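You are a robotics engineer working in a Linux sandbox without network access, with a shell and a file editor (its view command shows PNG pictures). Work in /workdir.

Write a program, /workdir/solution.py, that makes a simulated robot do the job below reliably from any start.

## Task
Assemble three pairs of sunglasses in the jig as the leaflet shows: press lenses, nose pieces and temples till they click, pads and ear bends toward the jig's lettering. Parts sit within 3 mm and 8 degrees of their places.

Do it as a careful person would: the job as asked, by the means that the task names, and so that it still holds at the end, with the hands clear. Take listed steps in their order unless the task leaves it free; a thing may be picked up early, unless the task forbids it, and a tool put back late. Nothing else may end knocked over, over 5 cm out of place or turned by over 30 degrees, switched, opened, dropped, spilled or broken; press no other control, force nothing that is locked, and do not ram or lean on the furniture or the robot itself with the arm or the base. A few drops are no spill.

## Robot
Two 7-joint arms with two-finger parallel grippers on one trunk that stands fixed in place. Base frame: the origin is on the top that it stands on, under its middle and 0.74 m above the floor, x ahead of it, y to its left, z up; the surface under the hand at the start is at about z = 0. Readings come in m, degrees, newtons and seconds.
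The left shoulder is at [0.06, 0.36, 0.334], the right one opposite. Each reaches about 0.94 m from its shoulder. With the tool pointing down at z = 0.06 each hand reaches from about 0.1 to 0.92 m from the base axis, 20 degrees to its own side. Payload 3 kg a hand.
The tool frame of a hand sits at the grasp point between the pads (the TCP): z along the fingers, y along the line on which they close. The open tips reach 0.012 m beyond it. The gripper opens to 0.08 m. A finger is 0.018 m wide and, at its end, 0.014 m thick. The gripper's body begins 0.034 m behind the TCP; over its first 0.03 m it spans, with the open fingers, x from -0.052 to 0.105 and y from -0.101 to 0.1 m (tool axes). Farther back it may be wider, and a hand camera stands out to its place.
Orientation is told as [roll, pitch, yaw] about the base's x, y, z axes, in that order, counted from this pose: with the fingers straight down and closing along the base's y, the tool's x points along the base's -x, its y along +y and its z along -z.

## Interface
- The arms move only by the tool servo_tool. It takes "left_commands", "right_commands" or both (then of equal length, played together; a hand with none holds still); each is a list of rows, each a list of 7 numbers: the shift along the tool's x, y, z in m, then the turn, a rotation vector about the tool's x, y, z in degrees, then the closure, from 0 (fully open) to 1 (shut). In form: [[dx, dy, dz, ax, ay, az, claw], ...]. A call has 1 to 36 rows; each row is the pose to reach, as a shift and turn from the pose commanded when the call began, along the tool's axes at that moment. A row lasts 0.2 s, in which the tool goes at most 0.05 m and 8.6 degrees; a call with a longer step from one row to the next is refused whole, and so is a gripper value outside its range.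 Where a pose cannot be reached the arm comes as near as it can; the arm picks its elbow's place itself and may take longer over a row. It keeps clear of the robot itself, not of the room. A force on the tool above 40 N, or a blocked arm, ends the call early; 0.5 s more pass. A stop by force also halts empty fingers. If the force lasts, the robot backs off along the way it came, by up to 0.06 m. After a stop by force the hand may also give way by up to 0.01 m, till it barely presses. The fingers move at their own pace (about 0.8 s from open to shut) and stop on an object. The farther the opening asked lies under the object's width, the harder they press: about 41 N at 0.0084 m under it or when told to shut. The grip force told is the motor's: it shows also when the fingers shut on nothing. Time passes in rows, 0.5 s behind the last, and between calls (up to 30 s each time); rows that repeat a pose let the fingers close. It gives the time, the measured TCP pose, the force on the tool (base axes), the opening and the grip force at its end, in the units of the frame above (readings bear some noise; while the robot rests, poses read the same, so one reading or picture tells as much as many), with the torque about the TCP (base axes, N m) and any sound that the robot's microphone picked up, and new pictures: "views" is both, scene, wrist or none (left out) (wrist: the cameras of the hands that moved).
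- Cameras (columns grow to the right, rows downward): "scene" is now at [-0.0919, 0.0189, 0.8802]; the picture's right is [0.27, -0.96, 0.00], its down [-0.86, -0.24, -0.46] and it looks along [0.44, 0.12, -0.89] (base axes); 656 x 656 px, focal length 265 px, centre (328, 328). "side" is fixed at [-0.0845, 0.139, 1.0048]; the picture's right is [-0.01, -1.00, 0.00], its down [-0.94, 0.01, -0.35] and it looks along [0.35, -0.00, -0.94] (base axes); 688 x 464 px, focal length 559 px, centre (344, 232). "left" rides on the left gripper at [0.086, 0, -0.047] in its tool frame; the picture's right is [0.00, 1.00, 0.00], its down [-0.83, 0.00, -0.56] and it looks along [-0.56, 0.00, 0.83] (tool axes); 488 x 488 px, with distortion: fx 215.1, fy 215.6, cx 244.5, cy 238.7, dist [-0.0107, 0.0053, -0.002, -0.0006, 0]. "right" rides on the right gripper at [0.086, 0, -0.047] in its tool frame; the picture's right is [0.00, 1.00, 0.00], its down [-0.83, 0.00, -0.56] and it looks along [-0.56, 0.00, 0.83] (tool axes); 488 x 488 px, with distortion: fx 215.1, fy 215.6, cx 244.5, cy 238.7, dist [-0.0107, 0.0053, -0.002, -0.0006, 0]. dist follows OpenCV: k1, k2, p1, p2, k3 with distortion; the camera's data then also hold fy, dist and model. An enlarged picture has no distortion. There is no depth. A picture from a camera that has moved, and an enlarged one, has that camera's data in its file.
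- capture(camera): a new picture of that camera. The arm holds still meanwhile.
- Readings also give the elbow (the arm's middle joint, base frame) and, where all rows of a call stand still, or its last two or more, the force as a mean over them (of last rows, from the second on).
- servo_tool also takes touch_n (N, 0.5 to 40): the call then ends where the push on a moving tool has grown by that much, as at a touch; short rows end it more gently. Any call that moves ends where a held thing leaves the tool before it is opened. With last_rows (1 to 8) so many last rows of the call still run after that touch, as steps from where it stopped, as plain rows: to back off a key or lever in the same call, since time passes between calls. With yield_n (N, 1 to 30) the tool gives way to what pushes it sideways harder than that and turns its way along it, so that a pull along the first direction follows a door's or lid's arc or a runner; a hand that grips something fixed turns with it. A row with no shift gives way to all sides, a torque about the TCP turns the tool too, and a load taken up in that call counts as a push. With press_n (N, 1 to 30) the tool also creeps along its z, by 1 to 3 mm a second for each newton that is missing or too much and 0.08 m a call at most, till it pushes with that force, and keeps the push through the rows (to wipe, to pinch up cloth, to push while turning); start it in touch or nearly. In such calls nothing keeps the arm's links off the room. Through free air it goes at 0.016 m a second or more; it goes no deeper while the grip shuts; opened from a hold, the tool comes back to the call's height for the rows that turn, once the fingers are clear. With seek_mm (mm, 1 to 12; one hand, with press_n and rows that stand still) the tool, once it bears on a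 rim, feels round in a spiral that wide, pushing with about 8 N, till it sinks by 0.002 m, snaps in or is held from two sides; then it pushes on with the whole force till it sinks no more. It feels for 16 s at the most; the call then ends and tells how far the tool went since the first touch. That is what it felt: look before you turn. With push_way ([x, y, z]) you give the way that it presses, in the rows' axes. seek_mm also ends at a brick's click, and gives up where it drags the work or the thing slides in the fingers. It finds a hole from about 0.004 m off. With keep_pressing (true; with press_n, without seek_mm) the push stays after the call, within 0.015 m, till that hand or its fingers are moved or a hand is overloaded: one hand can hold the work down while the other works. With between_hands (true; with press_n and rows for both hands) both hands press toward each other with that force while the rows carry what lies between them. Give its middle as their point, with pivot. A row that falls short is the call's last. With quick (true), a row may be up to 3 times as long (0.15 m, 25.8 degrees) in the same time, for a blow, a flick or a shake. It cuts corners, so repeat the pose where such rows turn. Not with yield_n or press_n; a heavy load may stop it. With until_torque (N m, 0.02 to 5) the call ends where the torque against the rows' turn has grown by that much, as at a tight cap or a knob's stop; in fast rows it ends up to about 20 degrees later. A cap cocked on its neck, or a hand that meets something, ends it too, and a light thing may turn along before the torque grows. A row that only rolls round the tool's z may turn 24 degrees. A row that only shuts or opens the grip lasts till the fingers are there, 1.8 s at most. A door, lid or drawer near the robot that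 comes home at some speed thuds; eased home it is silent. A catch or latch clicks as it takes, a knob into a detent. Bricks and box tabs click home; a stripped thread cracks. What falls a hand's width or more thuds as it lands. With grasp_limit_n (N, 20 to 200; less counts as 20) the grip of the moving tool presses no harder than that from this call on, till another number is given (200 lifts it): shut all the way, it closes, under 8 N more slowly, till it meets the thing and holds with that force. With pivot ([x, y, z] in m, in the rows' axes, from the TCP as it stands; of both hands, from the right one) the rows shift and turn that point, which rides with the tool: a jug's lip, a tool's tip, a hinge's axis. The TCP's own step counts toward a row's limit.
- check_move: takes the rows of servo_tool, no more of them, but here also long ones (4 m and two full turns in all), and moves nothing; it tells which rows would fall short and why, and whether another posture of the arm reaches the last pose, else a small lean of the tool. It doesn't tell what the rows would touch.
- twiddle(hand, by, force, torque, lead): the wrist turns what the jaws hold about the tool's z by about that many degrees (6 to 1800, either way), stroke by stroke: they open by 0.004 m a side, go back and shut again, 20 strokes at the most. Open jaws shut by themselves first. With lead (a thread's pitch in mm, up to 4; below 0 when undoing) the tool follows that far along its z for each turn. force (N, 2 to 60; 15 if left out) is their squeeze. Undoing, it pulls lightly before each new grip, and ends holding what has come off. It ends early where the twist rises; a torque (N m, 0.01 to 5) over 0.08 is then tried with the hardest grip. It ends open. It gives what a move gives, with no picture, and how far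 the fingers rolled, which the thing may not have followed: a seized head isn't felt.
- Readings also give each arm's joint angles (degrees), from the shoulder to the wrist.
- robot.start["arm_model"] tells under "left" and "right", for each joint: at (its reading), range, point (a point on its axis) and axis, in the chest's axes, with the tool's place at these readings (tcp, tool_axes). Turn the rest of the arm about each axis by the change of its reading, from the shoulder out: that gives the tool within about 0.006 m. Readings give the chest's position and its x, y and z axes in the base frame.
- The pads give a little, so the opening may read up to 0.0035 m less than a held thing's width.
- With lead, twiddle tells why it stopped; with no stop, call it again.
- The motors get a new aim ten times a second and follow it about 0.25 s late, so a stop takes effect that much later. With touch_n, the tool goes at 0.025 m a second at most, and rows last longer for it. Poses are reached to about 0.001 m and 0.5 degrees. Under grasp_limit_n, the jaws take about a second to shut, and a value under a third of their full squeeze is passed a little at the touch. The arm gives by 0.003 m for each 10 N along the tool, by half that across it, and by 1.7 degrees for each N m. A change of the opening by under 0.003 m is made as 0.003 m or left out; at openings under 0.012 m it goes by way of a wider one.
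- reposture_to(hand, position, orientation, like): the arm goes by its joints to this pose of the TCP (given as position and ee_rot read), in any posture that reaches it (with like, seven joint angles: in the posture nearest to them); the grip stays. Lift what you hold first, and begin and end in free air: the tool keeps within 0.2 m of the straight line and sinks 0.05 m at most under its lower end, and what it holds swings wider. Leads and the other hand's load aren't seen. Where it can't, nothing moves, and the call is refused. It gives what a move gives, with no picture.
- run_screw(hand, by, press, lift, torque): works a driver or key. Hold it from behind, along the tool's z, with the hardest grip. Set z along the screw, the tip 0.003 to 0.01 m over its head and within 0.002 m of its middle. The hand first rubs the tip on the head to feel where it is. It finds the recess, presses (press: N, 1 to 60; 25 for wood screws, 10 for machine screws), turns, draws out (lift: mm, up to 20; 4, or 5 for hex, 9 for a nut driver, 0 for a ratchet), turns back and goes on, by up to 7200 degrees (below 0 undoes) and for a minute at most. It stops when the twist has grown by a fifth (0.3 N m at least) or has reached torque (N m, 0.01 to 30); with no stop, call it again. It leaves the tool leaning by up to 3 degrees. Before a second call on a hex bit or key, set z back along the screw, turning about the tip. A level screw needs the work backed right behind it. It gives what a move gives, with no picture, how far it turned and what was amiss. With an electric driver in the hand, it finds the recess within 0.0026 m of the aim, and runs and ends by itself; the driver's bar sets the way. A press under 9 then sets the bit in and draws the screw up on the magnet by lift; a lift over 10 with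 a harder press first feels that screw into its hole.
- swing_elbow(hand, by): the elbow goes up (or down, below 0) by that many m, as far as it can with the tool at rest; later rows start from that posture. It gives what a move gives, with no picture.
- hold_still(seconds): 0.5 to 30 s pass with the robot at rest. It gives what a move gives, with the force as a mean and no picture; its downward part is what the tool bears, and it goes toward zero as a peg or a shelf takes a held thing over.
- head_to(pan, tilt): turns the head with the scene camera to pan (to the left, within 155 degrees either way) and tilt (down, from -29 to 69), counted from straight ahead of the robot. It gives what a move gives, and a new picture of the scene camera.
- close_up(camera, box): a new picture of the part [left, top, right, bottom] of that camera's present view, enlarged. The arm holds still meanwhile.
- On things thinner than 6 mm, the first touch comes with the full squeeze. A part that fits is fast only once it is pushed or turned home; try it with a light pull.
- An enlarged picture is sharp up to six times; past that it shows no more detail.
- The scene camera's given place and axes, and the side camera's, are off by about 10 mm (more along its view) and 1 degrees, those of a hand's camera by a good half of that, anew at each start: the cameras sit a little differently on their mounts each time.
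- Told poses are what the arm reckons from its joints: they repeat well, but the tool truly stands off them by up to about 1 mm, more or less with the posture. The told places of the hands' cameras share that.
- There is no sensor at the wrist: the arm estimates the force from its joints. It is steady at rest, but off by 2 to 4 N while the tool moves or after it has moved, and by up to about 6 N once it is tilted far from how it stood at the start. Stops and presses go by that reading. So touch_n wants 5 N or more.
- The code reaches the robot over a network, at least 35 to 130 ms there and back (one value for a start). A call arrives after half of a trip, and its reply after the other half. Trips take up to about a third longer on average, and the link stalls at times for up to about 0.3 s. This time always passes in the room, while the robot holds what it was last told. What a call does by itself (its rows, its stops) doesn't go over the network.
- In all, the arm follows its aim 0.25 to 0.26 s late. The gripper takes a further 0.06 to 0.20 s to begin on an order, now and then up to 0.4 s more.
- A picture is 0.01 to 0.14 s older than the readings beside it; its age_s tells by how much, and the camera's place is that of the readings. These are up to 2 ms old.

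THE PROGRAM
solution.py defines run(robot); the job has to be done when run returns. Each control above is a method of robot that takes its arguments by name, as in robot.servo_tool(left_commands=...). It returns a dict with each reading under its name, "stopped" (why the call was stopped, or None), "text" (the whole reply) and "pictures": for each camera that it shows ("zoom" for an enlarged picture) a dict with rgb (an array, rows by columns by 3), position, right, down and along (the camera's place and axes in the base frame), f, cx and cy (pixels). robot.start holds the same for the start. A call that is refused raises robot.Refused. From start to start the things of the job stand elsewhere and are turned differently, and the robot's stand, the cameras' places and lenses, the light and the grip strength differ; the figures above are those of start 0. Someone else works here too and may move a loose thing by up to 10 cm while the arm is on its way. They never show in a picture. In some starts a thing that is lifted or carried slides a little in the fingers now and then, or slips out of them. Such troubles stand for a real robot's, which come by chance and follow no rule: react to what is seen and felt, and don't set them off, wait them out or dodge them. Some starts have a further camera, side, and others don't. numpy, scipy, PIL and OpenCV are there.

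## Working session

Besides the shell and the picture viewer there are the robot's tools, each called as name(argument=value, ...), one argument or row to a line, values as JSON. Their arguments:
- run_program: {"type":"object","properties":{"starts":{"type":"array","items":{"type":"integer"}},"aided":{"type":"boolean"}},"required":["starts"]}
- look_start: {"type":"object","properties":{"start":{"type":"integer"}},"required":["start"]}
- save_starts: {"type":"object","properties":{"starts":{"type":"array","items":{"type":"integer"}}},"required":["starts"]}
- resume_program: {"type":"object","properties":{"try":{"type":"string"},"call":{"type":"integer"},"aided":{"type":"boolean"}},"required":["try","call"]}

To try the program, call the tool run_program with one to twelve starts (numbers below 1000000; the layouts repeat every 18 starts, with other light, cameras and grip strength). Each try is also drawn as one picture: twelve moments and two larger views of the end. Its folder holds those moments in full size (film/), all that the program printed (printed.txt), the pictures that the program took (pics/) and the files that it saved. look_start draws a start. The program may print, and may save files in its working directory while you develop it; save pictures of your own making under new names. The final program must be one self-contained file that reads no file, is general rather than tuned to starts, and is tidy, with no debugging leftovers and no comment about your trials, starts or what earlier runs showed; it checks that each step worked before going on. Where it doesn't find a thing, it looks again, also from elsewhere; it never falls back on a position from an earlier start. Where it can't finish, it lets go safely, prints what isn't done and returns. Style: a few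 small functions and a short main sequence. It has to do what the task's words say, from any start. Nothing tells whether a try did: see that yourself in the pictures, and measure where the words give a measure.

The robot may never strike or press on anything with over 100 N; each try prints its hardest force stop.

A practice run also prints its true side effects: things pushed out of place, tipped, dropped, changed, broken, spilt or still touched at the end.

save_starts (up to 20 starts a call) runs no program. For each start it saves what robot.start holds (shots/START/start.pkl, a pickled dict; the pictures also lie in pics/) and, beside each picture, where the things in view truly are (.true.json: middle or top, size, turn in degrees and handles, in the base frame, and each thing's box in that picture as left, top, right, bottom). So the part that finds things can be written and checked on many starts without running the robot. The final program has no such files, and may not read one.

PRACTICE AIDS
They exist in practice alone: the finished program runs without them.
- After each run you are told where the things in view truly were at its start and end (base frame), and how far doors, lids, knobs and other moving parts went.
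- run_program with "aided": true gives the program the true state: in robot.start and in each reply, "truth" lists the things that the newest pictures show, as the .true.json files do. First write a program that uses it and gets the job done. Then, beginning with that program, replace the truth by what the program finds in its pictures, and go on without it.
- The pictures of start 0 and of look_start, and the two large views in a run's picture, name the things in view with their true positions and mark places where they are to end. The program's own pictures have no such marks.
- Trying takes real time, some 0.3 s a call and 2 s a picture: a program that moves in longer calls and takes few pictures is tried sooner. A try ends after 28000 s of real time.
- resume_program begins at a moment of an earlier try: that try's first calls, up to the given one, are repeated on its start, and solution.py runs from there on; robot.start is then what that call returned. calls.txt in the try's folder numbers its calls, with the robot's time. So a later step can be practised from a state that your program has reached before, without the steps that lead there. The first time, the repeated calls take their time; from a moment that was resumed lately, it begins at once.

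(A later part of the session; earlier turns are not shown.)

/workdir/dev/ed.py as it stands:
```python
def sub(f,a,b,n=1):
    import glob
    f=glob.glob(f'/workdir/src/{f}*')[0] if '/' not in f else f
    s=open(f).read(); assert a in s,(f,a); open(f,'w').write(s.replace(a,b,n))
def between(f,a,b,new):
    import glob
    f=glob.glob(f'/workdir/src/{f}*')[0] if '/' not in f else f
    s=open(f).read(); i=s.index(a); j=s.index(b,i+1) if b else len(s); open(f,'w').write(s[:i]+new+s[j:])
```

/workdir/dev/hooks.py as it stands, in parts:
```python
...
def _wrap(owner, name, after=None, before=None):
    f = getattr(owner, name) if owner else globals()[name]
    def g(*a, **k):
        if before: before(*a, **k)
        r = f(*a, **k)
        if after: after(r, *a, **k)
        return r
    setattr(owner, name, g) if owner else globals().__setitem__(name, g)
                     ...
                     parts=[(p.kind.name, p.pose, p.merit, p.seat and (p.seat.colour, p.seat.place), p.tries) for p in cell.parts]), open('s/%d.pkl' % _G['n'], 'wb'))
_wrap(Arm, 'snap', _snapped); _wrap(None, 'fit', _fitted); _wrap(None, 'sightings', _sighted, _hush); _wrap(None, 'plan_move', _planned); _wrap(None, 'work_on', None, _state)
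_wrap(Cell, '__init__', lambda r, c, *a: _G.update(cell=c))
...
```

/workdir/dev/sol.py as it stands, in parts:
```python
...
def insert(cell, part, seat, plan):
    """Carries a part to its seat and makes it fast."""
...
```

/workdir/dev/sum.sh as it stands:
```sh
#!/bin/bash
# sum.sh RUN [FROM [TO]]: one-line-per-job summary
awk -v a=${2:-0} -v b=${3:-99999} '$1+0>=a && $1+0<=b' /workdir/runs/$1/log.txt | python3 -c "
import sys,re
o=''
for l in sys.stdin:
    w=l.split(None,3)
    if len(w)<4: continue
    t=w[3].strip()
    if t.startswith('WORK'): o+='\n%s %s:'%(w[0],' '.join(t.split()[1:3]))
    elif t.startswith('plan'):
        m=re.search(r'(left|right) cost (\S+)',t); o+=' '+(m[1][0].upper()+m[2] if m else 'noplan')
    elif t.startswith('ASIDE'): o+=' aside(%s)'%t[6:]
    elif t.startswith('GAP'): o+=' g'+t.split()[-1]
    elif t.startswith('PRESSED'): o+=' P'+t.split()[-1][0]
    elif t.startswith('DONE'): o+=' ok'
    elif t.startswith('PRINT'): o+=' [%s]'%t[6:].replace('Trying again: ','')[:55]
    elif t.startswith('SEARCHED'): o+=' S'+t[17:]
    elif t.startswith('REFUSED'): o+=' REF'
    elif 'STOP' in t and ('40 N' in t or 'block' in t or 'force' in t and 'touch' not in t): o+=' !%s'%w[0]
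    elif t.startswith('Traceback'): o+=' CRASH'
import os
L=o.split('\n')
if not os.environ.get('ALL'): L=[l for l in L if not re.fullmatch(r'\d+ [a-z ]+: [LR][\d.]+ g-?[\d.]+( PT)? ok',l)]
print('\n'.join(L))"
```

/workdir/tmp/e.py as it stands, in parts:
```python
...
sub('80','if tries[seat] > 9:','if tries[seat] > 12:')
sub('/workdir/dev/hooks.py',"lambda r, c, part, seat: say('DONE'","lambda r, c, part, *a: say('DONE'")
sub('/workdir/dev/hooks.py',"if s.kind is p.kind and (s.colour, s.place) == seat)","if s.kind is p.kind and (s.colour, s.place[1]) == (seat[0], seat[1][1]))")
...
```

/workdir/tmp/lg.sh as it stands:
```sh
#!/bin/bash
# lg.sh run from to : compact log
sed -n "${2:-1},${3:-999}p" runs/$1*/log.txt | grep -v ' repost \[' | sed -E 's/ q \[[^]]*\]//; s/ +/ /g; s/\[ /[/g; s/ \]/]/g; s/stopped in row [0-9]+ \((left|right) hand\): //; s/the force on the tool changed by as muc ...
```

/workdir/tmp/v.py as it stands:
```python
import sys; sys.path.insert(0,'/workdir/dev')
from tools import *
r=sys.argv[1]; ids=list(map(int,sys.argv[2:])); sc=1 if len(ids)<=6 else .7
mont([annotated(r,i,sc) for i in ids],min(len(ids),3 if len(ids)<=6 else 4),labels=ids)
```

run_program(
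  starts=[23,24,25,26,27,29,12,31,14,33,34,35],
  aided=true,
)

```text
start 23: the program ran to its end; ended at 1205 s after 582 calls; force stops 2, the hardest at 40 N; side effects: none; picture: runs/025_start23/film.png
truly, at the start (base frame, m): black sunglass front middle [0.123, -0.06, 0.006], turned -93.0 degrees; red sunglass front middle [0.241, -0.028, 0.023], turned -153.0 degrees; cream sunglass front middle [0.364, 0.159, 0.024], turned -164.0 degrees; square green lens middle [0.24, -0.246, 0.024], turned -84.0 degrees; black click-in temple middle [0.335, 0.273, 0.078], turned -180.0 degrees; square green lens middle [0.238, -0.339, 0.016], turned -87.0 degrees; black click-in temple middle [0.295, 0.273, 0.078], turned -180.0 degrees; nose piece middle [0.275, -0.445, 0.005], turned 23.0 degrees; round brown lens middle [0.387, -0.24, 0.024], turned -90.0 degrees; red click-in temple middle [0.255, 0.273, 0.078], turned -180.0 degrees; round brown lens middle [0.387, -0.305, 0.024], turned -89.0 degrees; red click-in temple middle [0.215, 0.273, 0.078], turned -180.0 degrees; nose piece middle [0.359, -0.486, 0.005], turned -6.0 degrees; oval blue lens middle [0.314, -0.243, 0.024], turned -90.0 degrees; cream click-in temple middle [0.415, 0.273, 0.078], turned -180.0 degrees; oval blue lens middle [0.315, -0.312, 0.024], turned -90.0 degrees
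truly, at the end (base frame, m): black sunglass front middle [0.387, -0.08, 0.019], turned -90.0 degrees; red sunglass front middle [0.315, -0.08, 0.019], turned -90.0 degrees; cream sunglass front middle [0.243, -0.08, 0.019], turned -90.0 degrees; square green lens middle [0.387, -0.113, 0.016], turned -91.0 degrees; black click-in temple middle [0.335, 0.273, 0.078], turned -180.0 degrees; square green lens middle [0.238, -0.339, 0.016], turned -87.0 degrees; black click-in temple middle [0.295, 0.273, 0.078], turned -180.0 degrees; nose piece middle [0.275, -0.445, 0.005], turned 23.0 degrees; round brown lens middle [0.315, -0.113, 0.016], turned -110.0 degrees; red click-in temple middle [0.255, 0.273, 0.078], turned -180.0 degrees; round brown lens middle [0.315, -0.047, 0.016], turned -135.0 degrees; red click-in temple middle [0.215, 0.273, 0.078], turned -180.0 degrees; nose piece middle [0.359, -0.486, 0.005], turned -6.0 degrees; oval blue lens middle [0.243, -0.113, 0.016], turned -92.0 degrees; cream click-in temple middle [0.415, 0.273, 0.078], turned -180.0 degrees; oval blue lens middle [0.243, -0.047, 0.016], turned -90.0 degrees
Stopped: gave up on a green lens.
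Not done: green lens of the black pair, nose piece of the cream pair, nose piece of the re

start 24: the program ran to its end; ended at 1658 s after 888 calls; force stops 4, the hardest at 40 N; side effects: none; picture: runs/025_start24/film.png
truly, at the start (base frame, m): black sunglass front middle [0.165, 0.566, 0.006], turned -93.0 degrees; red sunglass front middle [0.359, 0.328, 0.024], turned -47.0 degrees; cream sunglass front middle [0.323, 0.147, 0.019], turned -33.0 degrees; square green lens middle [0.239, 0.015, 0.024], turned -86.0 degrees; black click-in temple middle [0.335, 0.523, 0.078], turned -180.0 degrees; square green lens middle [0.245, -0.053, 0.024], turned -92.0 degrees; black click-in temple middle [0.295, 0.523, 0.078], turned -180.0 degrees; nose piece middle [0.493, -0.152, 0.005], turned 148.0 degrees; round brown lens middle [0.387, 0.01, 0.024], turned -90.0 degrees; red click-in temple middle [0.255, 0.523, 0.078], turned -180.0 degrees; round brown lens middle [0.387, -0.062, 0.024], turned -90.0 degrees; red click-in temple middle [0.215, 0.523, 0.078], turned -180.0 degrees; nose piece middle [0.183, 0.141, 0.007], turned 66.0 degrees; oval blue lens middle [0.315, 0.01, 0.024], turned -90.0 degrees; cream click-in temple middle [0.415, 0.523, 0.078], turned -180.0 degrees; oval blue lens middle [0.315, -0.062, 0.024], turned -90.0 degrees
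truly, at the end (base frame, m): black sunglass front middle [0.387, 0.17, 0.019], turned -90.0 degrees; red sunglass front middle [0.315, 0.17, 0.019], turned -90.0 degrees; cream sunglass front middle [0.243, 0.17, 0.019], turned -90.0 degrees; square green lens middle [0.387, 0.203, 0.016], turned -90.0 degrees; black click-in temple middle [0.38, 0.236, 0.091], turned -90.0 degrees; square green lens middle [0.387, 0.137, 0.016], turned -90.0 degrees; black click-in temple middle [0.381, 0.103, 0.091], turned -88.0 degrees; nose piece middle [0.246, 0.17, 0.024], turned -91.0 degrees; round brown lens middle [0.315, 0.203, 0.016], turned -114.0 degrees; red click-in temple middle [0.309, 0.236, 0.091], turned -88.0 degrees; round brown lens middle [0.315, 0.137, 0.016], turned -168.0 degrees; red click-in temple middle [0.309, 0.103, 0.091], turned -90.0 degrees; nose piece middle [0.39, 0.17, 0.024], turned -91.0 degrees; oval blue lens middle [0.243, 0.137, 0.016], turned -88.0 degrees; cream click-in temple middle [0.237, 0.237, 0.091], turned -91.0 degrees; oval blue lens middle [0.243, 0.203, 0.016], turned -89.0 degrees
All three pairs are assembled.

start 25: the program ran to its end; ended at 1683 s after 911 calls; force stops 1, the hardest at 40 N; side effects: none; picture: runs/025_start25/film.png
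truly, at the start (base frame, m): black sunglass front middle [0.193, 0.278, 0.006], turned 71.0 degrees; red sunglass front middle [0.348, 0.229, 0.024], turned 162.0 degrees; cream sunglass front middle [0.326, 0.001, 0.019], turned -19.0 degrees; square green lens middle [0.293, -0.14, 0.024], turned -90.0 degrees; black click-in temple middle [0.385, 0.373, 0.078], turned -180.0 degrees; square green lens middle [0.296, -0.205, 0.024], turned -90.0 degrees; black click-in temple middle [0.345, 0.373, 0.078], turned -180.0 degrees; nose piece middle [0.254, -0.345, 0.005], turned 109.0 degrees; round brown lens middle [0.437, -0.14, 0.024], turned -90.0 degrees; red click-in temple middle [0.305, 0.373, 0.078], turned -180.0 degrees; round brown lens middle [0.437, -0.212, 0.024], turned -90.0 degrees; red click-in temple middle [0.265, 0.373, 0.078], turned -180.0 degrees; nose piece middle [0.143, -0.162, 0.005], turned 134.0 degrees; oval blue lens middle [0.365, -0.14, 0.024], turned -90.0 degrees; cream click-in temple middle [0.465, 0.373, 0.078], turned -180.0 degrees; oval blue lens middle [0.369, -0.221, 0.024], turned -83.0 degrees
truly, at the end (base frame, m): black sunglass front middle [0.437, 0.02, 0.019], turned -90.0 degrees; red sunglass front middle [0.365, 0.02, 0.019], turned -90.0 degrees; cream sunglass front middle [0.293, 0.02, 0.019], turned -90.0 degrees; square green lens middle [0.437, -0.013, 0.016], turned -90.0 degrees; black click-in temple middle [0.43, 0.087, 0.091], turned -91.0 degrees; square green lens middle [0.437, 0.053, 0.016], turned -91.0 degrees; black click-in temple middle [0.431, -0.047, 0.091], turned -90.0 degrees; nose piece middle [0.296, 0.019, 0.024], turned -87.0 degrees; round brown lens middle [0.365, 0.053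, 0.016], turned -148.0 degrees; red click-in temple middle [0.359, 0.087, 0.091], turned -90.0 degrees; round brown lens middle [0.365, -0.013, 0.016], turned -92.0 degrees; red click-in temple middle [0.359, -0.046, 0.091], turned -90.0 degrees; nose piece middle [0.44, 0.02, 0.024], turned -90.0 degrees; oval blue lens middle [0.293, -0.013, 0.016], turned -90.0 degrees; cream click-in temple middle [0.287, 0.086, 0.091], turned -90.0 degrees; oval blue lens middle [0.293, 0.053, 0.016], turned -90.0 degrees
All three pairs are assembled.

start 26: the program ran to its end; ended at 592 s after 323 calls; force stops 1, the hardest at 51 N; side effects: none; picture: runs/025_start26/film.png
truly, at the start (base frame, m): black sunglass front middle [0.461, 0.12, 0.021], turned -121.0 degrees; red sunglass front middle [0.18, -0.2, 0.006], turned -82.0 degrees; cream sunglass front middle [0.374, -0.034, 0.023], turned -11.0 degrees; square green lens middle [0.293, -0.24, 0.024], turned -90.0 degrees; black click-in temple middle [0.385, 0.273, 0.078], turned 180.0 degrees; square green lens middle [0.293, -0.311, 0.024], turned -96.0 degrees; black click-in temple middle [0.345, 0.273, 0.078], turned 180.0 degrees; nose piece middle [0.499, -0.211, 0.005], turned -159.0 degrees; round brown lens middle [0.437, -0.24, 0.024], turned -90.0 degrees; red click-in temple middle [0.305, 0.273, 0.078], turned 180.0 degrees; round brown lens middle [0.432, -0.312, 0.024], turned -89.0 degrees; red click-in temple middle [0.265, 0.273, 0.078], turned 180.0 degrees; nose piece middle [0.432, -0.102, 0.018], turned -170.0 degrees; oval blue lens middle [0.365, -0.24, 0.024], turned -90.0 degrees; cream click-in temple middle [0.465, 0.273, 0.078], turned 180.0 degrees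; oval blue lens middle [0.362, -0.357, 0.013], turned -96.0 degrees
truly, at the end (base frame, m): black sunglass front middle [0.437, -0.08, 0.019], turned -90.0 degrees; red sunglass front middle [0.365, -0.08, 0.019], turned -90.0 degrees; cream sunglass front middle [0.293, -0.08, 0.019], turned -90.0 degrees; square green lens middle [0.293, -0.24, 0.024], turned -90.0 degrees; black click-in temple middle [0.385, 0.273, 0.078], turned 180.0 degrees; square green lens middle [0.293, -0.311, 0.024], turned -96.0 degrees; black click-in temple middle [0.345, 0.273, 0.078], turned 180.0 degrees; nose piece middle [0.499, -0.211, 0.005], turned -159.0 degrees; round brown lens middle [0.437, -0.24, 0.024], turned -90.0 degrees; red click-in temple middle [0.305, 0.273, 0.078], turned 180.0 degrees; round brown lens middle [0.432, -0.312, 0.024], turned -89.0 degrees; red click-in temple middle [0.265, 0.273, 0.078], turned 180.0 degrees; nose piece middle [0.2, 0.06, 0.005], turned -135.0 degrees; oval blue lens middle [0.294, -0.112, 0.019], turned -77.0 degrees; cream click-in temple middle [0.465, 0.273, 0.078], turned 180.0 degrees; oval blue lens middle [0.362, -0.357, 0.013], turned -96.0 degrees
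es, middle, 20, 1, [part.pose])
  File "solution.py", line 1583, in g
    r = f(*a, **k)
  File "solution.py", line 645, in sightings
    pose = fit(shape, pose, views, (2, 2, 2, tilt, tilt, 8, 7), max(kind.grain, .35))
  File "solution.py", line 1584, in g
    if after: after(r, *a, **k)
              ~~~~~^^^^^^^^^^^^
  File "solution.py", line 1595, in _fitted
    with open('fits.pkl', 'ab') as f: pickle.dump((_name(shape), [p.id for p in pictures], guess, T, a), f)
                                                                  ^^^^
AttributeError: 'Picture' object has no attribute 'id'

start 27: the program ran to its end; ended at 778 s after 418 calls; force stops 3, the hardest at 42 N; side effects: none; picture: runs/025_start27/film.png
truly, at the start (base frame, m): black sunglass front middle [0.146, -0.106, 0.006], turned 58.0 degrees; red sunglass front middle [0.199, 0.149, 0.015], turned -113.0 degrees; cream sunglass front middle [0.342, 0.013, 0.022], turned 123.0 degrees; square green lens middle [0.249, -0.237, 0.024], turned -88.0 degrees; black click-in temple middle [0.335, 0.273, 0.078], turned -180.0 degrees; square green lens middle [0.241, -0.329, 0.02], turned -89.0 degrees; black click-in temple middle [0.295, 0.273, 0.078], turned -180.0 degrees; nose piece middle [0.265, -0.171, 0.013], turned 45.0 degrees; round brown lens middle [0.378, -0.246, 0.024], turned -98.0 degrees; red click-in temple middle [0.255, 0.273, 0.078], turned -180.0 degrees; round brown lens middle [0.387, -0.312, 0.024], turned -90.0 degrees; red click-in temple middle [0.215, 0.273, 0.078], turned -180.0 degrees; nose piece middle [0.438, -0.214, 0.005], turned 70.0 degrees; oval blue lens middle [0.311, -0.247, 0.024], turned -90.0 degrees; cream click-in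 temple middle [0.415, 0.273, 0.078], turned -180.0 degrees; oval blue lens middle [0.313, -0.321, 0.024], turned -87.0 degrees
truly, at the end (base frame, m): black sunglass front middle [0.387, -0.08, 0.019], turned -90.0 degrees; red sunglass front middle [0.315, -0.08, 0.019], turned -90.0 degrees; cream sunglass front middle [0.243, -0.08, 0.019], turned -90.0 degrees; square green lens middle [0.387, -0.116, 0.018], turned -90.0 degrees; black click-in temple middle [0.335, 0.273, 0.078], turned -180.0 degrees; square green lens middle [0.241, -0.329, 0.02], turned -89.0 degrees; black click-in temple middle [0.295, 0.273, 0.078], turned -180.0 degrees; nose piece middle [0.551, 0.297, 0.005], turned -45.0 degrees; round brown lens middle [0.315, -0.113, 0.016], turned -176.0 degrees; red click-in temple middle [0.255, 0.273, 0.078], turned -180.0 degrees; round brown lens middle [0.315, -0.047, 0.016], turned 150.0 degrees; red click-in temple middle [0.215, 0.273, 0.078], turned -180.0 degrees; nose piece middle [0.438, -0.214, 0.005], turned 70.0 degrees; oval blue lens middle [0.243, -0.113, 0.016], turned -89.0 degrees; cream click-in temple middle [0.415, 0.273, 0.078], turned -180.0 degrees; oval blue lens middle [0.243, -0.047, 0.016], turned -90.0 degrees
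es, middle, 20, 1, [part.pose])
  File "solution.py", line 1583, in g
    r = f(*a, **k)
  File "solution.py", line 645, in sightings
    pose = fit(shape, pose, views, (2, 2, 2, tilt, tilt, 8, 7), max(kind.grain, .35))
  File "solution.py", line 1584, in g
    if after: after(r, *a, **k)
              ~~~~~^^^^^^^^^^^^
  File "solution.py", line 1595, in _fitted
    with open('fits.pkl', 'ab') as f: pickle.dump((_name(shape), [p.id for p in pictures], guess, T, a), f)
                                                                  ^^^^
AttributeError: 'Picture' object has no attribute 'id'

start 29: the program ran to its end; ended at 711 s after 373 calls; force stops 0; side effects: none; picture: runs/025_start29/film.png
truly, at the start (base frame, m): black sunglass front middle [0.431, 0.078, 0.012], turned -180.0 degrees; red sunglass front middle [0.215, 0.016, 0.013], turned -163.0 degrees; cream sunglass front middle [0.245, 0.176, 0.011], turned 67.0 degrees; square green lens middle [0.293, -0.19, 0.024], turned -90.0 degrees; black click-in temple middle [0.385, 0.323, 0.078], turned -180.0 degrees; square green lens middle [0.299, -0.269, 0.024], turned -85.0 degrees; black click-in temple middle [0.345, 0.323, 0.078], turned -180.0 degrees; nose piece middle [0.404, -0.11, 0.013], turned -73.0 degrees; round brown lens middle [0.428, -0.192, 0.024], turned -90.0 degrees; red click-in temple middle [0.305, 0.323, 0.078], turned -180.0 degrees; round brown lens middle [0.438, -0.268, 0.024], turned -88.0 degrees; red click-in temple middle [0.265, 0.323, 0.078], turned -180.0 degrees; nose piece middle [0.285, -0.425, 0.005], turned 70.0 degrees; oval blue lens middle [0.365, -0.19, 0.024], turned -90.0 degrees; cream click-in temple middle [0.465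, 0.323, 0.078], turned -180.0 degrees; oval blue lens middle [0.355, -0.27, 0.022], turned -77.0 degrees
truly, at the end (base frame, m): black sunglass front middle [0.437, -0.03, 0.019], turned -90.0 degrees; red sunglass front middle [0.365, -0.03, 0.019], turned -90.0 degrees; cream sunglass front middle [0.293, -0.03, 0.019], turned -90.0 degrees; square green lens middle [0.293, -0.19, 0.024], turned -90.0 degrees; black click-in temple middle [0.385, 0.323, 0.078], turned -180.0 degrees; square green lens middle [0.299, -0.269, 0.024], turned -85.0 degrees; black click-in temple middle [0.345, 0.323, 0.078], turned -180.0 degrees; nose piece middle [0.201, -0.05, 0.005], turned 90.0 degrees; round brown lens middle [0.428, -0.192, 0.024], turned -90.0 degrees; red click-in temple middle [0.305, 0.323, 0.078], turned -180.0 degrees; round brown lens middle [0.364, -0.063, 0.017], turned -112.0 degrees; red click-in temple middle [0.265, 0.323, 0.078], turned -180.0 degrees; nose piece middle [0.285, -0.425, 0.005], turned 70.0 degrees; oval blue lens middle [0.293, -0.063, 0.016], turned -90.0 degrees; cream click-in temple middle [0.465, 0.323, 0.078], turned -180.0 degrees; oval blue lens middle [0.355, -0.27, 0.022], turned -77.0 degrees
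es, middle, 20, 1, [part.pose])
  File "solution.py", line 1583, in g
    r = f(*a, **k)
  File "solution.py", line 645, in sightings
    pose = fit(shape, pose, views, (2, 2, 2, tilt, tilt, 8, 7), max(kind.grain, .35))
  File "solution.py", line 1584, in g
    if after: after(r, *a, **k)
              ~~~~~^^^^^^^^^^^^
  File "solution.py", line 1595, in _fitted
    with open('fits.pkl', 'ab') as f: pickle.dump((_name(shape), [p.id for p in pictures], guess, T, a), f)
                                                                  ^^^^
AttributeError: 'Picture' object has no attribute 'id'

start 12: the program ran to its end; ended at 1872 s after 1034 calls; force stops 1, the hardest at 40 N; side effects: none; picture: runs/025_start12/film.png
truly, at the start (base frame, m): black sunglass front middle [0.256, 0.053, 0.016], turned 72.0 degrees; red sunglass front middle [0.19, -0.143, 0.006], turned -69.0 degrees; cream sunglass front middle [0.186, 0.246, 0.006], turned -123.0 degrees; square green lens middle [0.293, -0.24, 0.024], turned -90.0 degrees; black click-in temple middle [0.385, 0.273, 0.078], turned -180.0 degrees; square green lens middle [0.295, -0.339, 0.016], turned -93.0 degrees; black click-in temple middle [0.345, 0.273, 0.078], turned -180.0 degrees; nose piece middle [0.446, -0.109, 0.018], turned 148.0 degrees; round brown lens middle [0.436, -0.245, 0.024], turned -89.0 degrees; red click-in temple middle [0.305, 0.273, 0.078], turned -180.0 degrees; round brown lens middle [0.437, -0.312, 0.024], turned -90.0 degrees; red click-in temple middle [0.265, 0.273, 0.078], turned -180.0 degrees; nose piece middle [0.406, -0.422, 0.005], turned 18.0 degrees; oval blue lens middle [0.365, -0.24, 0.024], turned -90.0 degrees; cream click-in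 temple middle [0.465, 0.273, 0.078], turned -180.0 degrees; oval blue lens middle [0.363, -0.313, 0.024], turned -85.0 degrees
truly, at the end (base frame, m): black sunglass front middle [0.437, -0.08, 0.019], turned -90.0 degrees; red sunglass front middle [0.365, -0.08, 0.019], turned -90.0 degrees; cream sunglass front middle [0.293, -0.08, 0.019], turned -90.0 degrees; square green lens middle [0.437, -0.113, 0.016], turned -91.0 degrees; black click-in temple middle [0.43, -0.146, 0.091], turned -90.0 degrees; square green lens middle [0.437, -0.047, 0.016], turned -90.0 degrees; black click-in temple middle [0.431, -0.013, 0.091], turned -91.0 degrees; nose piece middle [0.368, -0.08, 0.024], turned -90.0 degrees; round brown lens middle [0.365, -0.113, 0.016], turned -87.0 degrees; red click-in temple middle [0.359, -0.014, 0.091], turned -89.0 degrees; round brown lens middle [0.365, -0.047, 0.016], turned -77.0 degrees; red click-in temple middle [0.358, -0.146, 0.091], turned -90.0 degrees; nose piece middle [0.296, -0.08, 0.024], turned -91.0 degrees; oval blue lens middle [0.293, -0.113, 0.016], turned -91.0 degrees; cream click-in temple middle [0.287, -0.014, 0.091], turned -90.0 degrees; oval blue lens middle [0.293, -0.047, 0.016], turned -90.0 degrees
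All three pairs are assembled.

start 31: the program ran to its end; ended at 1279 s after 717 calls; force stops 3, the hardest at 40 N; side effects: none; picture: runs/025_start31/film.png
truly, at the start (base frame, m): black sunglass front middle [0.169, 0.586, 0.006], turned -131.0 degrees; red sunglass front middle [0.203, 0.203, 0.011], turned -25.0 degrees; cream sunglass front middle [0.362, 0.198, 0.023], turned -118.0 degrees; square green lens middle [0.293, 0.06, 0.024], turned -90.0 degrees; black click-in temple middle [0.385, 0.573, 0.078], turned 180.0 degrees; square green lens middle [0.292, -0.039, 0.018], turned -92.0 degrees; black click-in temple middle [0.345, 0.573, 0.078], turned 180.0 degrees; nose piece middle [0.275, 0.166, 0.017], turned -64.0 degrees; round brown lens middle [0.437, 0.06, 0.024], turned -90.0 degrees; red click-in temple middle [0.305, 0.573, 0.078], turned 180.0 degrees; round brown lens middle [0.43, -0.013, 0.024], turned -88.0 degrees; red click-in temple middle [0.265, 0.573, 0.078], turned 180.0 degrees; nose piece middle [0.202, 0.016, 0.005], turned -15.0 degrees; oval blue lens middle [0.368, 0.053, 0.024], turned -86.0 degrees; cream click-in temple middle [0.465, 0.573, 0.078], turned 180.0 degrees; oval blue lens middle [0.366, -0.018, 0.024], turned -82.0 degrees
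truly, at the end (base frame, m): black sunglass front middle [0.437, 0.22, 0.019], turned -90.0 degrees; red sunglass front middle [0.365, 0.22, 0.019], turned -90.0 degrees; cream sunglass front middle [0.293, 0.22, 0.019], turned -90.0 degrees; square green lens middle [0.268, 0.096, 0.007], turned -179.0 degrees; black click-in temple middle [0.385, 0.573, 0.078], turned 180.0 degrees; square green lens middle [0.292, -0.039, 0.018], turned -92.0 degrees; black click-in temple middle [0.345, 0.573, 0.078], turned 180.0 degrees; nose piece middle [0.2, -0.04, 0.005], turned 0.0 degrees; round brown lens middle [0.365, 0.187, 0.016], turned -111.0 degrees; red click-in temple middle [0.305, 0.573, 0.078], turned 180.0 degrees; round brown lens middle [0.365, 0.253, 0.017], turned -110.0 degrees; red click-in temple middle [0.265, 0.573, 0.078], turned 180.0 degrees; nose piece middle [0.202, 0.016, 0.005], turned -15.0 degrees; oval blue lens middle [0.293, 0.187, 0.016], turned 91.0 degrees; cream click-in temple middle [0.465, 0.573, 0.078], turned 180.0 degrees; oval blue lens middle [0.293, 0.253, 0.016], turned 91.0 degrees
es, middle, 20, 1, [part.pose])
  File "solution.py", line 1583, in g
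    r = f(*a, **k)
  File "solution.py", line 645, in sightings
    pose = fit(shape, pose, views, (2, 2, 2, tilt, tilt, 8, 7), max(kind.grain, .35))
  File "solution.py", line 1584, in g
    if after: after(r, *a, **k)
              ~~~~~^^^^^^^^^^^^
  File "solution.py", line 1595, in _fitted
    with open('fits.pkl', 'ab') as f: pickle.dump((_name(shape), [p.id for p in pictures], guess, T, a), f)
                                                                  ^^^^
AttributeError: 'Picture' object has no attribute 'id'

start 14: the program ran to its end; ended at 782 s after 419 calls; force stops 2, the hardest at 40 N; side effects: none; picture: runs/025_start14/film.png
truly, at the start (base frame, m): black sunglass front middle [0.433, -0.018, 0.019], turned 105.0 degrees; red sunglass front middle [0.2, 0.215, 0.009], turned 160.0 degrees; cream sunglass front middle [0.301, 0.077, 0.024], turned 37.0 degrees; square green lens middle [0.296, -0.147, 0.024], turned -93.0 degrees; black click-in temple middle [0.385, 0.373, 0.078], turned -180.0 degrees; square green lens middle [0.295, -0.215, 0.024], turned -96.0 degrees; black click-in temple middle [0.345, 0.373, 0.078], turned -180.0 degrees; nose piece middle [0.309, 0.03, 0.018], turned -163.0 degrees; round brown lens middle [0.437, -0.14, 0.024], turned -90.0 degrees; red click-in temple middle [0.305, 0.373, 0.078], turned -180.0 degrees; round brown lens middle [0.437, -0.212, 0.024], turned -90.0 degrees; red click-in temple middle [0.265, 0.373, 0.078], turned -180.0 degrees; nose piece middle [0.247, -0.335, 0.005], turned 128.0 degrees; oval blue lens middle [0.364, -0.144, 0.024], turned -93.0 degrees; cream click-in temple middle [0.465, 0.373, 0.078], turned -180.0 degrees; oval blue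 lens middle [0.366, -0.219, 0.024], turned -84.0 degrees
truly, at the end (base frame, m): black sunglass front middle [0.437, 0.02, 0.019], turned -90.0 degrees; red sunglass front middle [0.365, 0.02, 0.019], turned -90.0 degrees; cream sunglass front middle [0.293, 0.02, 0.019], turned -90.0 degrees; square green lens middle [0.296, -0.147, 0.024], turned -93.0 degrees; black click-in temple middle [0.385, 0.373, 0.078], turned -180.0 degrees; square green lens middle [0.436, -0.021, 0.02], turned -101.0 degrees; black click-in temple middle [0.345, 0.373, 0.078], turned -180.0 degrees; nose piece middle [0.199, -0.039, 0.005], turned -179.0 degrees; round brown lens middle [0.365, 0.053, 0.016], turned -128.0 degrees; red click-in temple middle [0.305, 0.373, 0.078], turned -180.0 degrees; round brown lens middle [0.365, -0.013, 0.016], turned -109.0 degrees; red click-in temple middle [0.265, 0.373, 0.078], turned -180.0 degrees; nose piece middle [0.247, -0.335, 0.005], turned 128.0 degrees; oval blue lens middle [0.293, -0.013, 0.016], turned -91.0 degrees; cream click-in temple middle [0.465, 0.373, 0.078], turned -180.0 degrees; oval blue lens middle [0.293, 0.053, 0.016], turned -89.0 degrees
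es, middle, 20, 1, [part.pose])
  File "solution.py", line 1583, in g
    r = f(*a, **k)
  File "solution.py", line 645, in sightings
    pose = fit(shape, pose, views, (2, 2, 2, tilt, tilt, 8, 7), max(kind.grain, .35))
  File "solution.py", line 1584, in g
    if after: after(r, *a, **k)
              ~~~~~^^^^^^^^^^^^
  File "solution.py", line 1595, in _fitted
    with open('fits.pkl', 'ab') as f: pickle.dump((_name(shape), [p.id for p in pictures], guess, T, a), f)
                                                                  ^^^^
AttributeError: 'Picture' object has no attribute 'id'

start 33: the program ran to its end; ended at 823 s after 423 calls; force stops 0; side effects: none; picture: runs/025_start33/film.png
truly, at the start (base frame, m): black sunglass front middle [0.277, 0.151, 0.019], turned 145.0 degrees; red sunglass front middle [0.369, 0.305, 0.024], turned 117.0 degrees; cream sunglass front middle [0.221, 0.301, 0.006], turned 98.0 degrees; square green lens middle [0.291, -0.036, 0.024], turned -86.0 degrees; black click-in temple middle [0.385, 0.473, 0.078], turned -180.0 degrees; square green lens middle [0.289, -0.145, 0.017], turned -92.0 degrees; black click-in temple middle [0.345, 0.473, 0.078], turned -180.0 degrees; nose piece middle [0.506, 0.026, 0.005], turned 99.0 degrees; round brown lens middle [0.428, -0.045, 0.024], turned -93.0 degrees; red click-in temple middle [0.305, 0.473, 0.078], turned -180.0 degrees; round brown lens middle [0.43, -0.114, 0.024], turned -87.0 degrees; red click-in temple middle [0.265, 0.473, 0.078], turned -180.0 degrees; nose piece middle [0.228, -0.257, 0.005], turned -175.0 degrees; oval blue lens middle [0.369, -0.036, 0.024], turned -92.0 degrees; cream click-in temple middle [0.465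, 0.473, 0.078], turned -180.0 degrees; oval blue lens middle [0.366, -0.116, 0.024], turned -92.0 degrees
truly, at the end (base frame, m): black sunglass front middle [0.437, 0.12, 0.019], turned -90.0 degrees; red sunglass front middle [0.365, 0.12, 0.019], turned -90.0 degrees; cream sunglass front middle [0.293, 0.12, 0.019], turned -90.0 degrees; square green lens middle [0.437, 0.087, 0.016], turned -90.0 degrees; black click-in temple middle [0.385, 0.473, 0.078], turned -180.0 degrees; square green lens middle [0.403, -0.004, 0.007], turned -99.0 degrees; black click-in temple middle [0.345, 0.473, 0.078], turned -180.0 degrees; nose piece middle [0.506, 0.026, 0.005], turned 99.0 degrees; round brown lens middle [0.365, 0.153, 0.016], turned -112.0 degrees; red click-in temple middle [0.305, 0.473, 0.078], turned -180.0 degrees; round brown lens middle [0.365, 0.087, 0.016], turned -168.0 degrees; red click-in temple middle [0.265, 0.473, 0.078], turned -180.0 degrees; nose piece middle [0.228, -0.257, 0.005], turned -175.0 degrees; oval blue lens middle [0.293, 0.153, 0.016], turned -91.0 degrees; cream click-in temple middle [0.465, 0.473, 0.078], turned -180.0 degrees; oval blue lens middle [0.293, 0.087, 0.016], turned -90.0 degrees
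es, middle, 20, 1, [part.pose])
  File "solution.py", line 1583, in g
    r = f(*a, **k)
  File "solution.py", line 645, in sightings
    pose = fit(shape, pose, views, (2, 2, 2, tilt, tilt, 8, 7), max(kind.grain, .35))
  File "solution.py", line 1584, in g
    if after: after(r, *a, **k)
              ~~~~~^^^^^^^^^^^^
  File "solution.py", line 1595, in _fitted
    with open('fits.pkl', 'ab') as f: pickle.dump((_name(shape), [p.id for p in pictures], guess, T, a), f)
                                                                  ^^^^
AttributeError: 'Picture' object has no attribute 'id'

start 34: the program ran to its end; ended at 1021 s after 537 calls; force stops 0; side effects: none; picture: runs/025_start34/film.png
truly, at the start (base frame, m): black sunglass front middle [0.332, -0.044, 0.022], turned 141.0 degrees; red sunglass front middle [0.43, 0.212, 0.024], turned -161.0 degrees; cream sunglass front middle [0.476, 0.063, 0.017], turned -53.0 degrees; square green lens middle [0.293, -0.19, 0.024], turned -90.0 degrees; black click-in temple middle [0.385, 0.323, 0.078], turned 180.0 degrees; square green lens middle [0.289, -0.267, 0.024], turned -87.0 degrees; black click-in temple middle [0.345, 0.323, 0.078], turned 180.0 degrees; nose piece middle [0.265, -0.344, 0.011], turned -91.0 degrees; round brown lens middle [0.428, -0.186, 0.024], turned -85.0 degrees; red click-in temple middle [0.305, 0.323, 0.078], turned 180.0 degrees; round brown lens middle [0.437, -0.262, 0.024], turned -90.0 degrees; red click-in temple middle [0.265, 0.323, 0.078], turned 180.0 degrees; nose piece middle [0.569, -0.283, 0.005], turned -135.0 degrees; oval blue lens middle [0.365, -0.19, 0.024], turned -90.0 degrees; cream click-in temple middle [0.465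, 0.323, 0.078], turned 180.0 degrees; oval blue lens middle [0.374, -0.253, 0.023], turned -75.0 degrees
truly, at the end (base frame, m): black sunglass front middle [0.437, -0.03, 0.019], turned -90.0 degrees; red sunglass front middle [0.365, -0.03, 0.019], turned -90.0 degrees; cream sunglass front middle [0.293, -0.03, 0.019], turned -90.0 degrees; square green lens middle [0.437, 0.003, 0.016], turned -90.0 degrees; black click-in temple middle [0.385, 0.323, 0.078], turned 180.0 degrees; square green lens middle [0.437, -0.063, 0.016], turned -90.0 degrees; black click-in temple middle [0.345, 0.323, 0.078], turned 180.0 degrees; nose piece middle [0.265, -0.344, 0.011], turned -91.0 degrees; round brown lens middle [0.365, 0.003, 0.016], turned -108.0 degrees; red click-in temple middle [0.305, 0.323, 0.078], turned 180.0 degrees; round brown lens middle [0.365, -0.063, 0.016], turned -138.0 degrees; red click-in temple middle [0.265, 0.323, 0.078], turned 180.0 degrees; nose piece middle [0.569, -0.283, 0.005], turned -135.0 degrees; oval blue lens middle [0.293, -0.063, 0.016], turned -89.0 degrees; cream click-in temple middle [0.465, 0.323, 0.078], turned 180.0 degrees; oval blue lens middle [0.374, -0.253, 0.023], turned -75.0 degrees
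Stopped: gave up on a blue lens.
Not done: blue lens of the cream pair, nose piece of the cream pair, nose piece of the red

start 35: the program ran to its end; ended at 1857 s after 998 calls; force stops 4, the hardest at 49 N; side effects: none; picture: runs/025_start35/film.png
truly, at the start (base frame, m): black sunglass front middle [0.233, -0.089, 0.014], turned 3.0 degrees; red sunglass front middle [0.375, 0.114, 0.024], turned 160.0 degrees; cream sunglass front middle [0.273, 0.362, 0.006], turned -178.0 degrees; square green lens middle [0.293, -0.24, 0.024], turned -90.0 degrees; black click-in temple middle [0.385, 0.273, 0.078], turned -180.0 degrees; square green lens middle [0.291, -0.325, 0.023], turned -89.0 degrees; black click-in temple middle [0.345, 0.273, 0.078], turned -180.0 degrees; nose piece middle [0.362, -0.104, 0.018], turned 82.0 degrees; round brown lens middle [0.437, -0.24, 0.024], turned -90.0 degrees; red click-in temple middle [0.305, 0.273, 0.078], turned -180.0 degrees; round brown lens middle [0.43, -0.308, 0.024], turned -90.0 degrees; red click-in temple middle [0.265, 0.273, 0.078], turned -180.0 degrees; nose piece middle [0.507, -0.22, 0.005], turned -19.0 degrees; oval blue lens middle [0.362, -0.237, 0.024], turned -91.0 degrees; cream click-in temple middle [0.465, 0.273, 0.078], turned -180.0 degrees; oval blue lens middle [0.364, -0.307, 0.024], turned -93.0 degrees
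truly, at the end (base frame, m): black sunglass front middle [0.437, -0.08, 0.019], turned -90.0 degrees; red sunglass front middle [0.365, -0.08, 0.019], turned -90.0 degrees; cream sunglass front middle [0.293, -0.08, 0.019], turned -90.0 degrees; square green lens middle [0.437, -0.113, 0.016], turned -91.0 degrees; black click-in temple middle [0.431, -0.013, 0.091], turned -90.0 degrees; square green lens middle [0.437, -0.047, 0.016], turned 90.0 degrees; black click-in temple middle [0.431, -0.146, 0.091], turned -90.0 degrees; nose piece middle [0.296, -0.08, 0.024], turned -90.0 degrees; round brown lens middle [0.365, -0.047, 0.016], turned -143.0 degrees; red click-in temple middle [0.359, -0.013, 0.091], turned -90.0 degrees; round brown lens middle [0.365, -0.113, 0.016], turned -93.0 degrees; red click-in temple middle [0.358, -0.146, 0.091], turned -90.0 degrees; nose piece middle [0.44, -0.08, 0.024], turned -91.0 degrees; oval blue lens middle [0.293, -0.113, 0.016], turned -89.0 degrees; cream click-in temple middle [0.287, -0.014, 0.091], turned -89.0 degrees; oval blue lens middle [0.293, -0.047, 0.016], turned -90.0 degrees
All three pairs are assembled.
```

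```bash
cd /workdir && python - <<'E'
import sys; sys.path.insert(0,'dev')
from ed import *
sub('/workdir/dev/hooks.py',"_wrap(Arm, 'snap', _snapped);","_wrap(None, 'silhouette', lambda r, p, *a: setattr(r, 'id', p.id)); _wrap(Arm, 'snap', _snapped);")
E
for s in 23 24 25 26 27 29 12 31 14 33 34 35; do echo "== $s"; dev/sum.sh 025_start$s | cut -c1-200 | uniq -f1 | head -14; done
```

```text
== 23
 S['red temple']
216 cream front: R1.5 [the fingers missed a cream front.]
235 cream front: R0.5 !248 [the fingers missed a cream front.]
404 brown lens: L0.0 g4.6 !434 PT ok
465 green lens: REF REF noplan aside(green lens) noplan [a green lens cannot be gripped where it lies.]
475 green lens: REF REF REF noplan aside(green lens) noplan [a green lens cannot be gripped where it lies.]
485 green lens: REF REF noplan aside(green lens) noplan [a green lens cannot be gripped where it lies.]
494 green lens: REF REF REF noplan aside(green lens) noplan [a green lens cannot be gripped where it lies.]
504 green lens: REF REF noplan aside(green lens) noplan [a green lens cannot be gripped where it lies.]
513 green lens: REF REF REF noplan aside(green lens) noplan [a green lens cannot be gripped where it lies.]
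523 green lens: REF REF noplan aside(green lens) noplan [a green lens cannot be gripped where it lies.]
532 green lens: REF REF REF noplan aside(green lens) noplan [a green lens cannot be gripped where it lies.]
542 green lens: REF REF noplan aside(green lens) noplan [a green lens cannot be gripped where it lies.]
551 green lens: REF REF REF noplan aside(green lens) noplan [a green lens cannot be gripped where it lies.]
== 24
 S[]
137 cream front: R0.0 [a cream front slipped out of the fingers.] S['cream front']
231 red front: R0.0 [a red front is no longer where it was.] S[]
447 brown lens: R0.0 g4.0 !480 PT ok
515 green lens: L0.0 !534 g4.7 PT ok
592 nose piece: noplan aside(nose piece) R4.1 g0.1
615 nose piece: noplan aside(nose piece) L4.6 g2.9
639 nose piece: L0.0 g1.5 !668 !669 PT ok
755 red temple: L0.2 REF REF REF g0.3 ok
795 red temple: L0.5 REF g1.6 ok
831 black temple: L0.5 REF g-0.0 ok
863 black temple: L0.5 g-0.3 ok [All three pairs are assembled.]
== 25
 S[]
172 black front: R0.0 REF REF REF [the fingers missed a black front.]
196 black front: R0.0 REF REF REF REF [the right arm found no way.]
214 black front: REF R4.0 g4.4 g4.6 g5.0 [a black front does not go down.] g0.7
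257 black front: REF REF R4.0 REF g3.0 g4.9 g3.2 [a black front does not go down.] g-0.9
312 black front: REF REF R3.8 REF REF REF [the right arm found no way.]
337 black front: REF R0.0 REF REF REF REF [the right arm found no way.]
354 black front: R4.0 g4.4 g5.0 g5.1 [a black front does not go down.] g0.6
397 black front: REF R4.5 [a black front slipped out of the fingers.] S[]
414 black front: R0.0 REF REF g-0.4 ok
482 blue lens: L0.0 g4.2 !512 PT ok
649 nose piece: L0.0 REF g1.8 PT ok
808 red temple: R0.2 REF g0.5 ok
884 black temple: R0.5 g0.1 ok [All three pairs are assembled.]
== 26
 S[]
192 red front: L1.5 [the fingers missed a red front.]
235 black front: aside(nose piece) R0.0 g0.1
283 blue lens: L0.0 g4.4 PF CRASH
== 27
 REF S[]
120 red front: R0.2 [a red front is no longer where it was.] S[]
164 cream front: aside(nose piece) L0.0 g-2.1
249 blue lens: L0.0 g4.8 !279 PT ok
280 blue lens: L0.0 g5.0 !312 PT ok
376 green lens: L0.0 g4.4 PF CRASH
== 29
 S[]
152 cream front: aside(red front) R0.0 g-0.4
198 red front: aside(nose piece) R0.0 g-0.3
221 red front: R0.0 [a red front slipped out of the fingers.] S[]
329 blue lens: noplan aside(blue lens) noplan [a blue lens cannot be gripped where it lies.]
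348 brown lens: L0.0 [a brown lens slipped out of the fingers.] CRASH noplan
== 12
 S['black temple']
224 cream front: R0.0 REF g-0.4 ok
281 black front: aside(nose piece) L0.0 g0.2
463 green lens: L0.0 g3.5 !495 PT ok
708 red temple: R0.5 g9.1 g0.7 ok
775 black temple: S['black temple']
1001 black temple: S[]
1007 black temple: R0.5 g0.8 ok [All three pairs are assembled.]
== 31
 S[]
116 black front: L0.0 [a black front slipped out of the fingers.] REF REF REF S['black front']
234 red front: aside(cream front) L0.0 [a cream front is no longer where it was.] S[]
287 red front: aside(cream front) R0.0 g0.3
333 cream front: aside(nose piece) R0.2 g-1.2
355 cream front: R0.0 [a cream front slipped out of the fingers.] S[]
403 cream front: [a blue lens is no longer where it was.] S[]
418 cream front: [a brown lens is no longer where it was.] S['brown lens']
575 blue lens: [a blue lens is no longer where it was.] S[]
589 blue lens: L0.0 g4.2 !624 PT ok
659 green lens: [a green lens is no longer where it was.] S[]
679 brown lens: L0.0 g4.0 !708 !709 PF CRASH
== 14
 REF REF S[]
197 cream front: aside(nose piece) R0.2 g0.3
280 blue lens: L0.0 g3.9 !312 PT ok
382 green lens: L0.0 g4.1 !411 PF CRASH
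== 33
 S[]
193 cream front: R0.0 REF g-0.3 ok
397 green lens: L0.0 [a green lens slipped out of the fingers.] CRASH noplan
== 34
 REF S[]
222 cream front: R0.5 [the fingers missed a cream front.]
331 blue lens: noplan aside(blue lens) noplan [a blue lens cannot be gripped where it lies.]
529 blue lens: noplan aside(blue lens) noplan [a blue lens cannot be gripped where it lies.] [Stopped: gave up on a blue lens.] [Not done: blue lens of the cream pair, nose piece of th]
== 35
 S['black temple']
245 red front: aside(nose piece) R0.0 g-0.0
267 red front: aside(nose piece) L0.0 g-0.2
389 brown lens: R0.0 g4.1 !421 PT ok
489 green lens: L0.8 g5.0 !522 PT ok
524 nose piece: noplan aside(nose piece) R3.7 g-0.9
548 nose piece: R0.0 g0.3 PF PF [a nose piece did not click.]
599 nose piece: aside(nose piece) R5.6 g4.0
657 nose piece: noplan aside(nose piece) L4.0 g-0.5
676 nose piece: [a nose piece is no longer where it was.] S[]
706 nose piece: L0.0 g6.7 g6.0 g5.8 [a nose piece does not go down.] g2.4
780 nose piece: noplan aside(nose piece) noplan [a nose piece cannot be gripped where it lies.]
790 nose piece: noplan aside(nose piece) R4.9 g4.3
972 black temple: R0.5 g0.4 ok [All three pairs are assembled.]
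```

```bash
cd /workdir && cat dev/lg.sh; W=150 dev/lg.sh 025_start26 283 323 all | cut -c1-150 | tail -42; python tmp/v.py 025_start26 $(ls runs/025_start26/p | sed 's/.pkl//' | sort -n | tail -6)
```

```text
#!/bin/bash
# lg.sh RUN FROM TO [all]: the log between two call numbers
awk -v a=$2 -v b=$3 '$1+0>=a && $1+0<=b' /workdir/runs/$1/log.txt | if [ -n "$4" ]; then cat; else grep -v '   \. \|   pic'; fi | cut -c1-5,16-${W:-170} | sed 's/  */ /g'
 291 . servo l [ 364.4 -240. 75.8] [ 1 0 -90] F [ 0 -3 0] w47.5 
 292 pic 90 l
 292 fit blue lens [90] [ -1.1 -159.7 24.6][-0.4 -0.9 -0.9] d [-0.1 -0. 0. 0.3 0.1 -0.3] sup 0.95
 293 . servo l [ 364.5 -240. 75.8] [ 1 0 -91] F [ 0 -3 0] w47.5 
 294 . servo l {'touch_n': 8} [ 364.7 -240. 53.5] [ 1 0 -91] F [-2 0 -1] w47.5 
 295 . servo l {'touch_n': 6} [ 365.1 -240. 35.8] [ 1 0 -91] F [ 0 -2 0] w47.5 
 296 . servo l {'grasp_limit_n': 22} [ 365.1 -240. 35.9] [ 1 0 -91] F [ 0 -2 0] w32.8 
 297 . servo l [ 364.4 -239.5 75.8] [ 1 0 -91] F [ 1 -2 -2] w32.8 
 298 . repos l [ 293.4 -113.4 72.4] [ 0 0 -90] F [ 1 1 -2] w32.8 q[ 61 23 2 131 -2 25 -25] 
 299 pic 91 l
 299 fit JIG [91] [-0.7 0.5 0.2][-0.1 -0.1 -0. ] d [-0.7 0.5 0.2 -0.1 -0.1 -0. ] sup 0.53
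 300 pic 92 l
 300 fit blue lens [92] [-72.5 -32.8 61.1][ 0.3 -0.2 -0.6] d [-0.1 0.2 0. 0.4 -0. -0.5] sup 0.82
 300 fit blue lens [92] [-72.4 -32.6 61.2][ 0.4 -0. -0.3] d [-0.1 0.4 0.2 0.5 0.2 -0.2] sup 0.82
 300 HOLD blue lens [-0.1 0.1 0. 0. -0.4 -0.5]
 301 . servo l [ 293.4 -112.9 72.1] [ 0 -1 -90] F [ 0 1 -3] w32.8 
 302 . servo l {'touch_n': 8} [ 293.2 -112.7 43. ] [ 0 -1 -90] F [ 0 0 -1] w32.8 
 303 . servo l {'touch_n': 6} [ 293.5 -113.4 31.4] [ 0 -1 -90] F [ 0 -2 -2] w32.8 STOP l changed by as much as was asked; the comm
 303 GAP blue lens 4.4
 304 . servo l [ 293.6 -113.4 31.4] [ 0 -1 -90] F [ 0 -2 -2] w45.7 
 305 . servo l [ 293. -113.2 71.9] [ 0 -1 -90] F [-1 -3 -3] w45.7 
 306 . repos l [ 294. -113.3 74.4] [ 0 0 -90] F [ 0 -2 -3] w45.7 q[ 60 23 3 131 -3 25 -24] 
 307 . servo l [ 294. -113.3 74.3] [ 0 0 -90] F [ 0 -2 -3] w0.0 
 308 . servo l [ 294. -113.4 74.3] [ 0 0 -90] F [ 0 -2 -3] w0.0 
 309 . servo l {'touch_n': 8} [ 293.7 -113.2 45.5] [ 0 0 -90] F [-1 -1 -1] w0.0 
 310 . servo l {'touch_n': 6} [ 293.9 -113.7 33.7] [ 0 0 -90] F [ 0 -1 -1] w0.0 STOP l changed by as much as was asked; the comma
 311 . servo l {'press_n': 12} [ 294.2 -114.1 33.6] [ 0 0 -90] F [ 0 0 10] w0.0 
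 312 . servo l {'press_n': 18} [ 294.2 -114.2 33.6] [ 0 0 -90] F [-2 4 20] w0.0 
 313 . servo l {'press_n': 24} [ 294.2 -114.2 33.5] [ 0 0 -90] F [-3 5 23] w0.0 
 314 . servo l {'press_n': 30} [ 294.2 -114.2 33.5] [ 0 0 -90] F [-4 8 30] w0.0 
 315 . servo l [ 294.1 -114.4 33.4] [ 0 0 -90] F [-5 9 32] w0.0 
 316 . servo l [ 294.2 -114.4 33.4] [ 0 0 -90] F [-5 10 35] w0.0 
 317 . servo l [ 294.5 -114.9 35.5] [ 0 0 -90] F [ 0 -3 0] w0.0 STOP ol passed its limit at 51 N (the readings are from after t
 318 . servo l [ 294.1 -114.2 72.2] [ 0 0 -90] F [-1 0 -4] w0.0 
 318 PRESSED blue lens False
 319 . repos l [ 292.6 -138.7 169.1] [ 0 0 -90] F [-1 -1 -2] w0.0 q[ 61 14 4 127 -1 39 -24] 
 320 pic 93 l
 321 . repos l [ 296.8 -192.4 145.5] [ -2 16 -91] F [ 0 -2 -1] w0.0 q[ 65 31 4 101 -7 64 -19] 
 322 . repos l [ 292. -217.3 129.2] [ 0 34 -90] F [-1 -1 -2] w0.0 q[ 70 48 2 75 -11 90 -15] 
 323 pic 94 l
 323 Traceback (most recent call last):
 323 END
```

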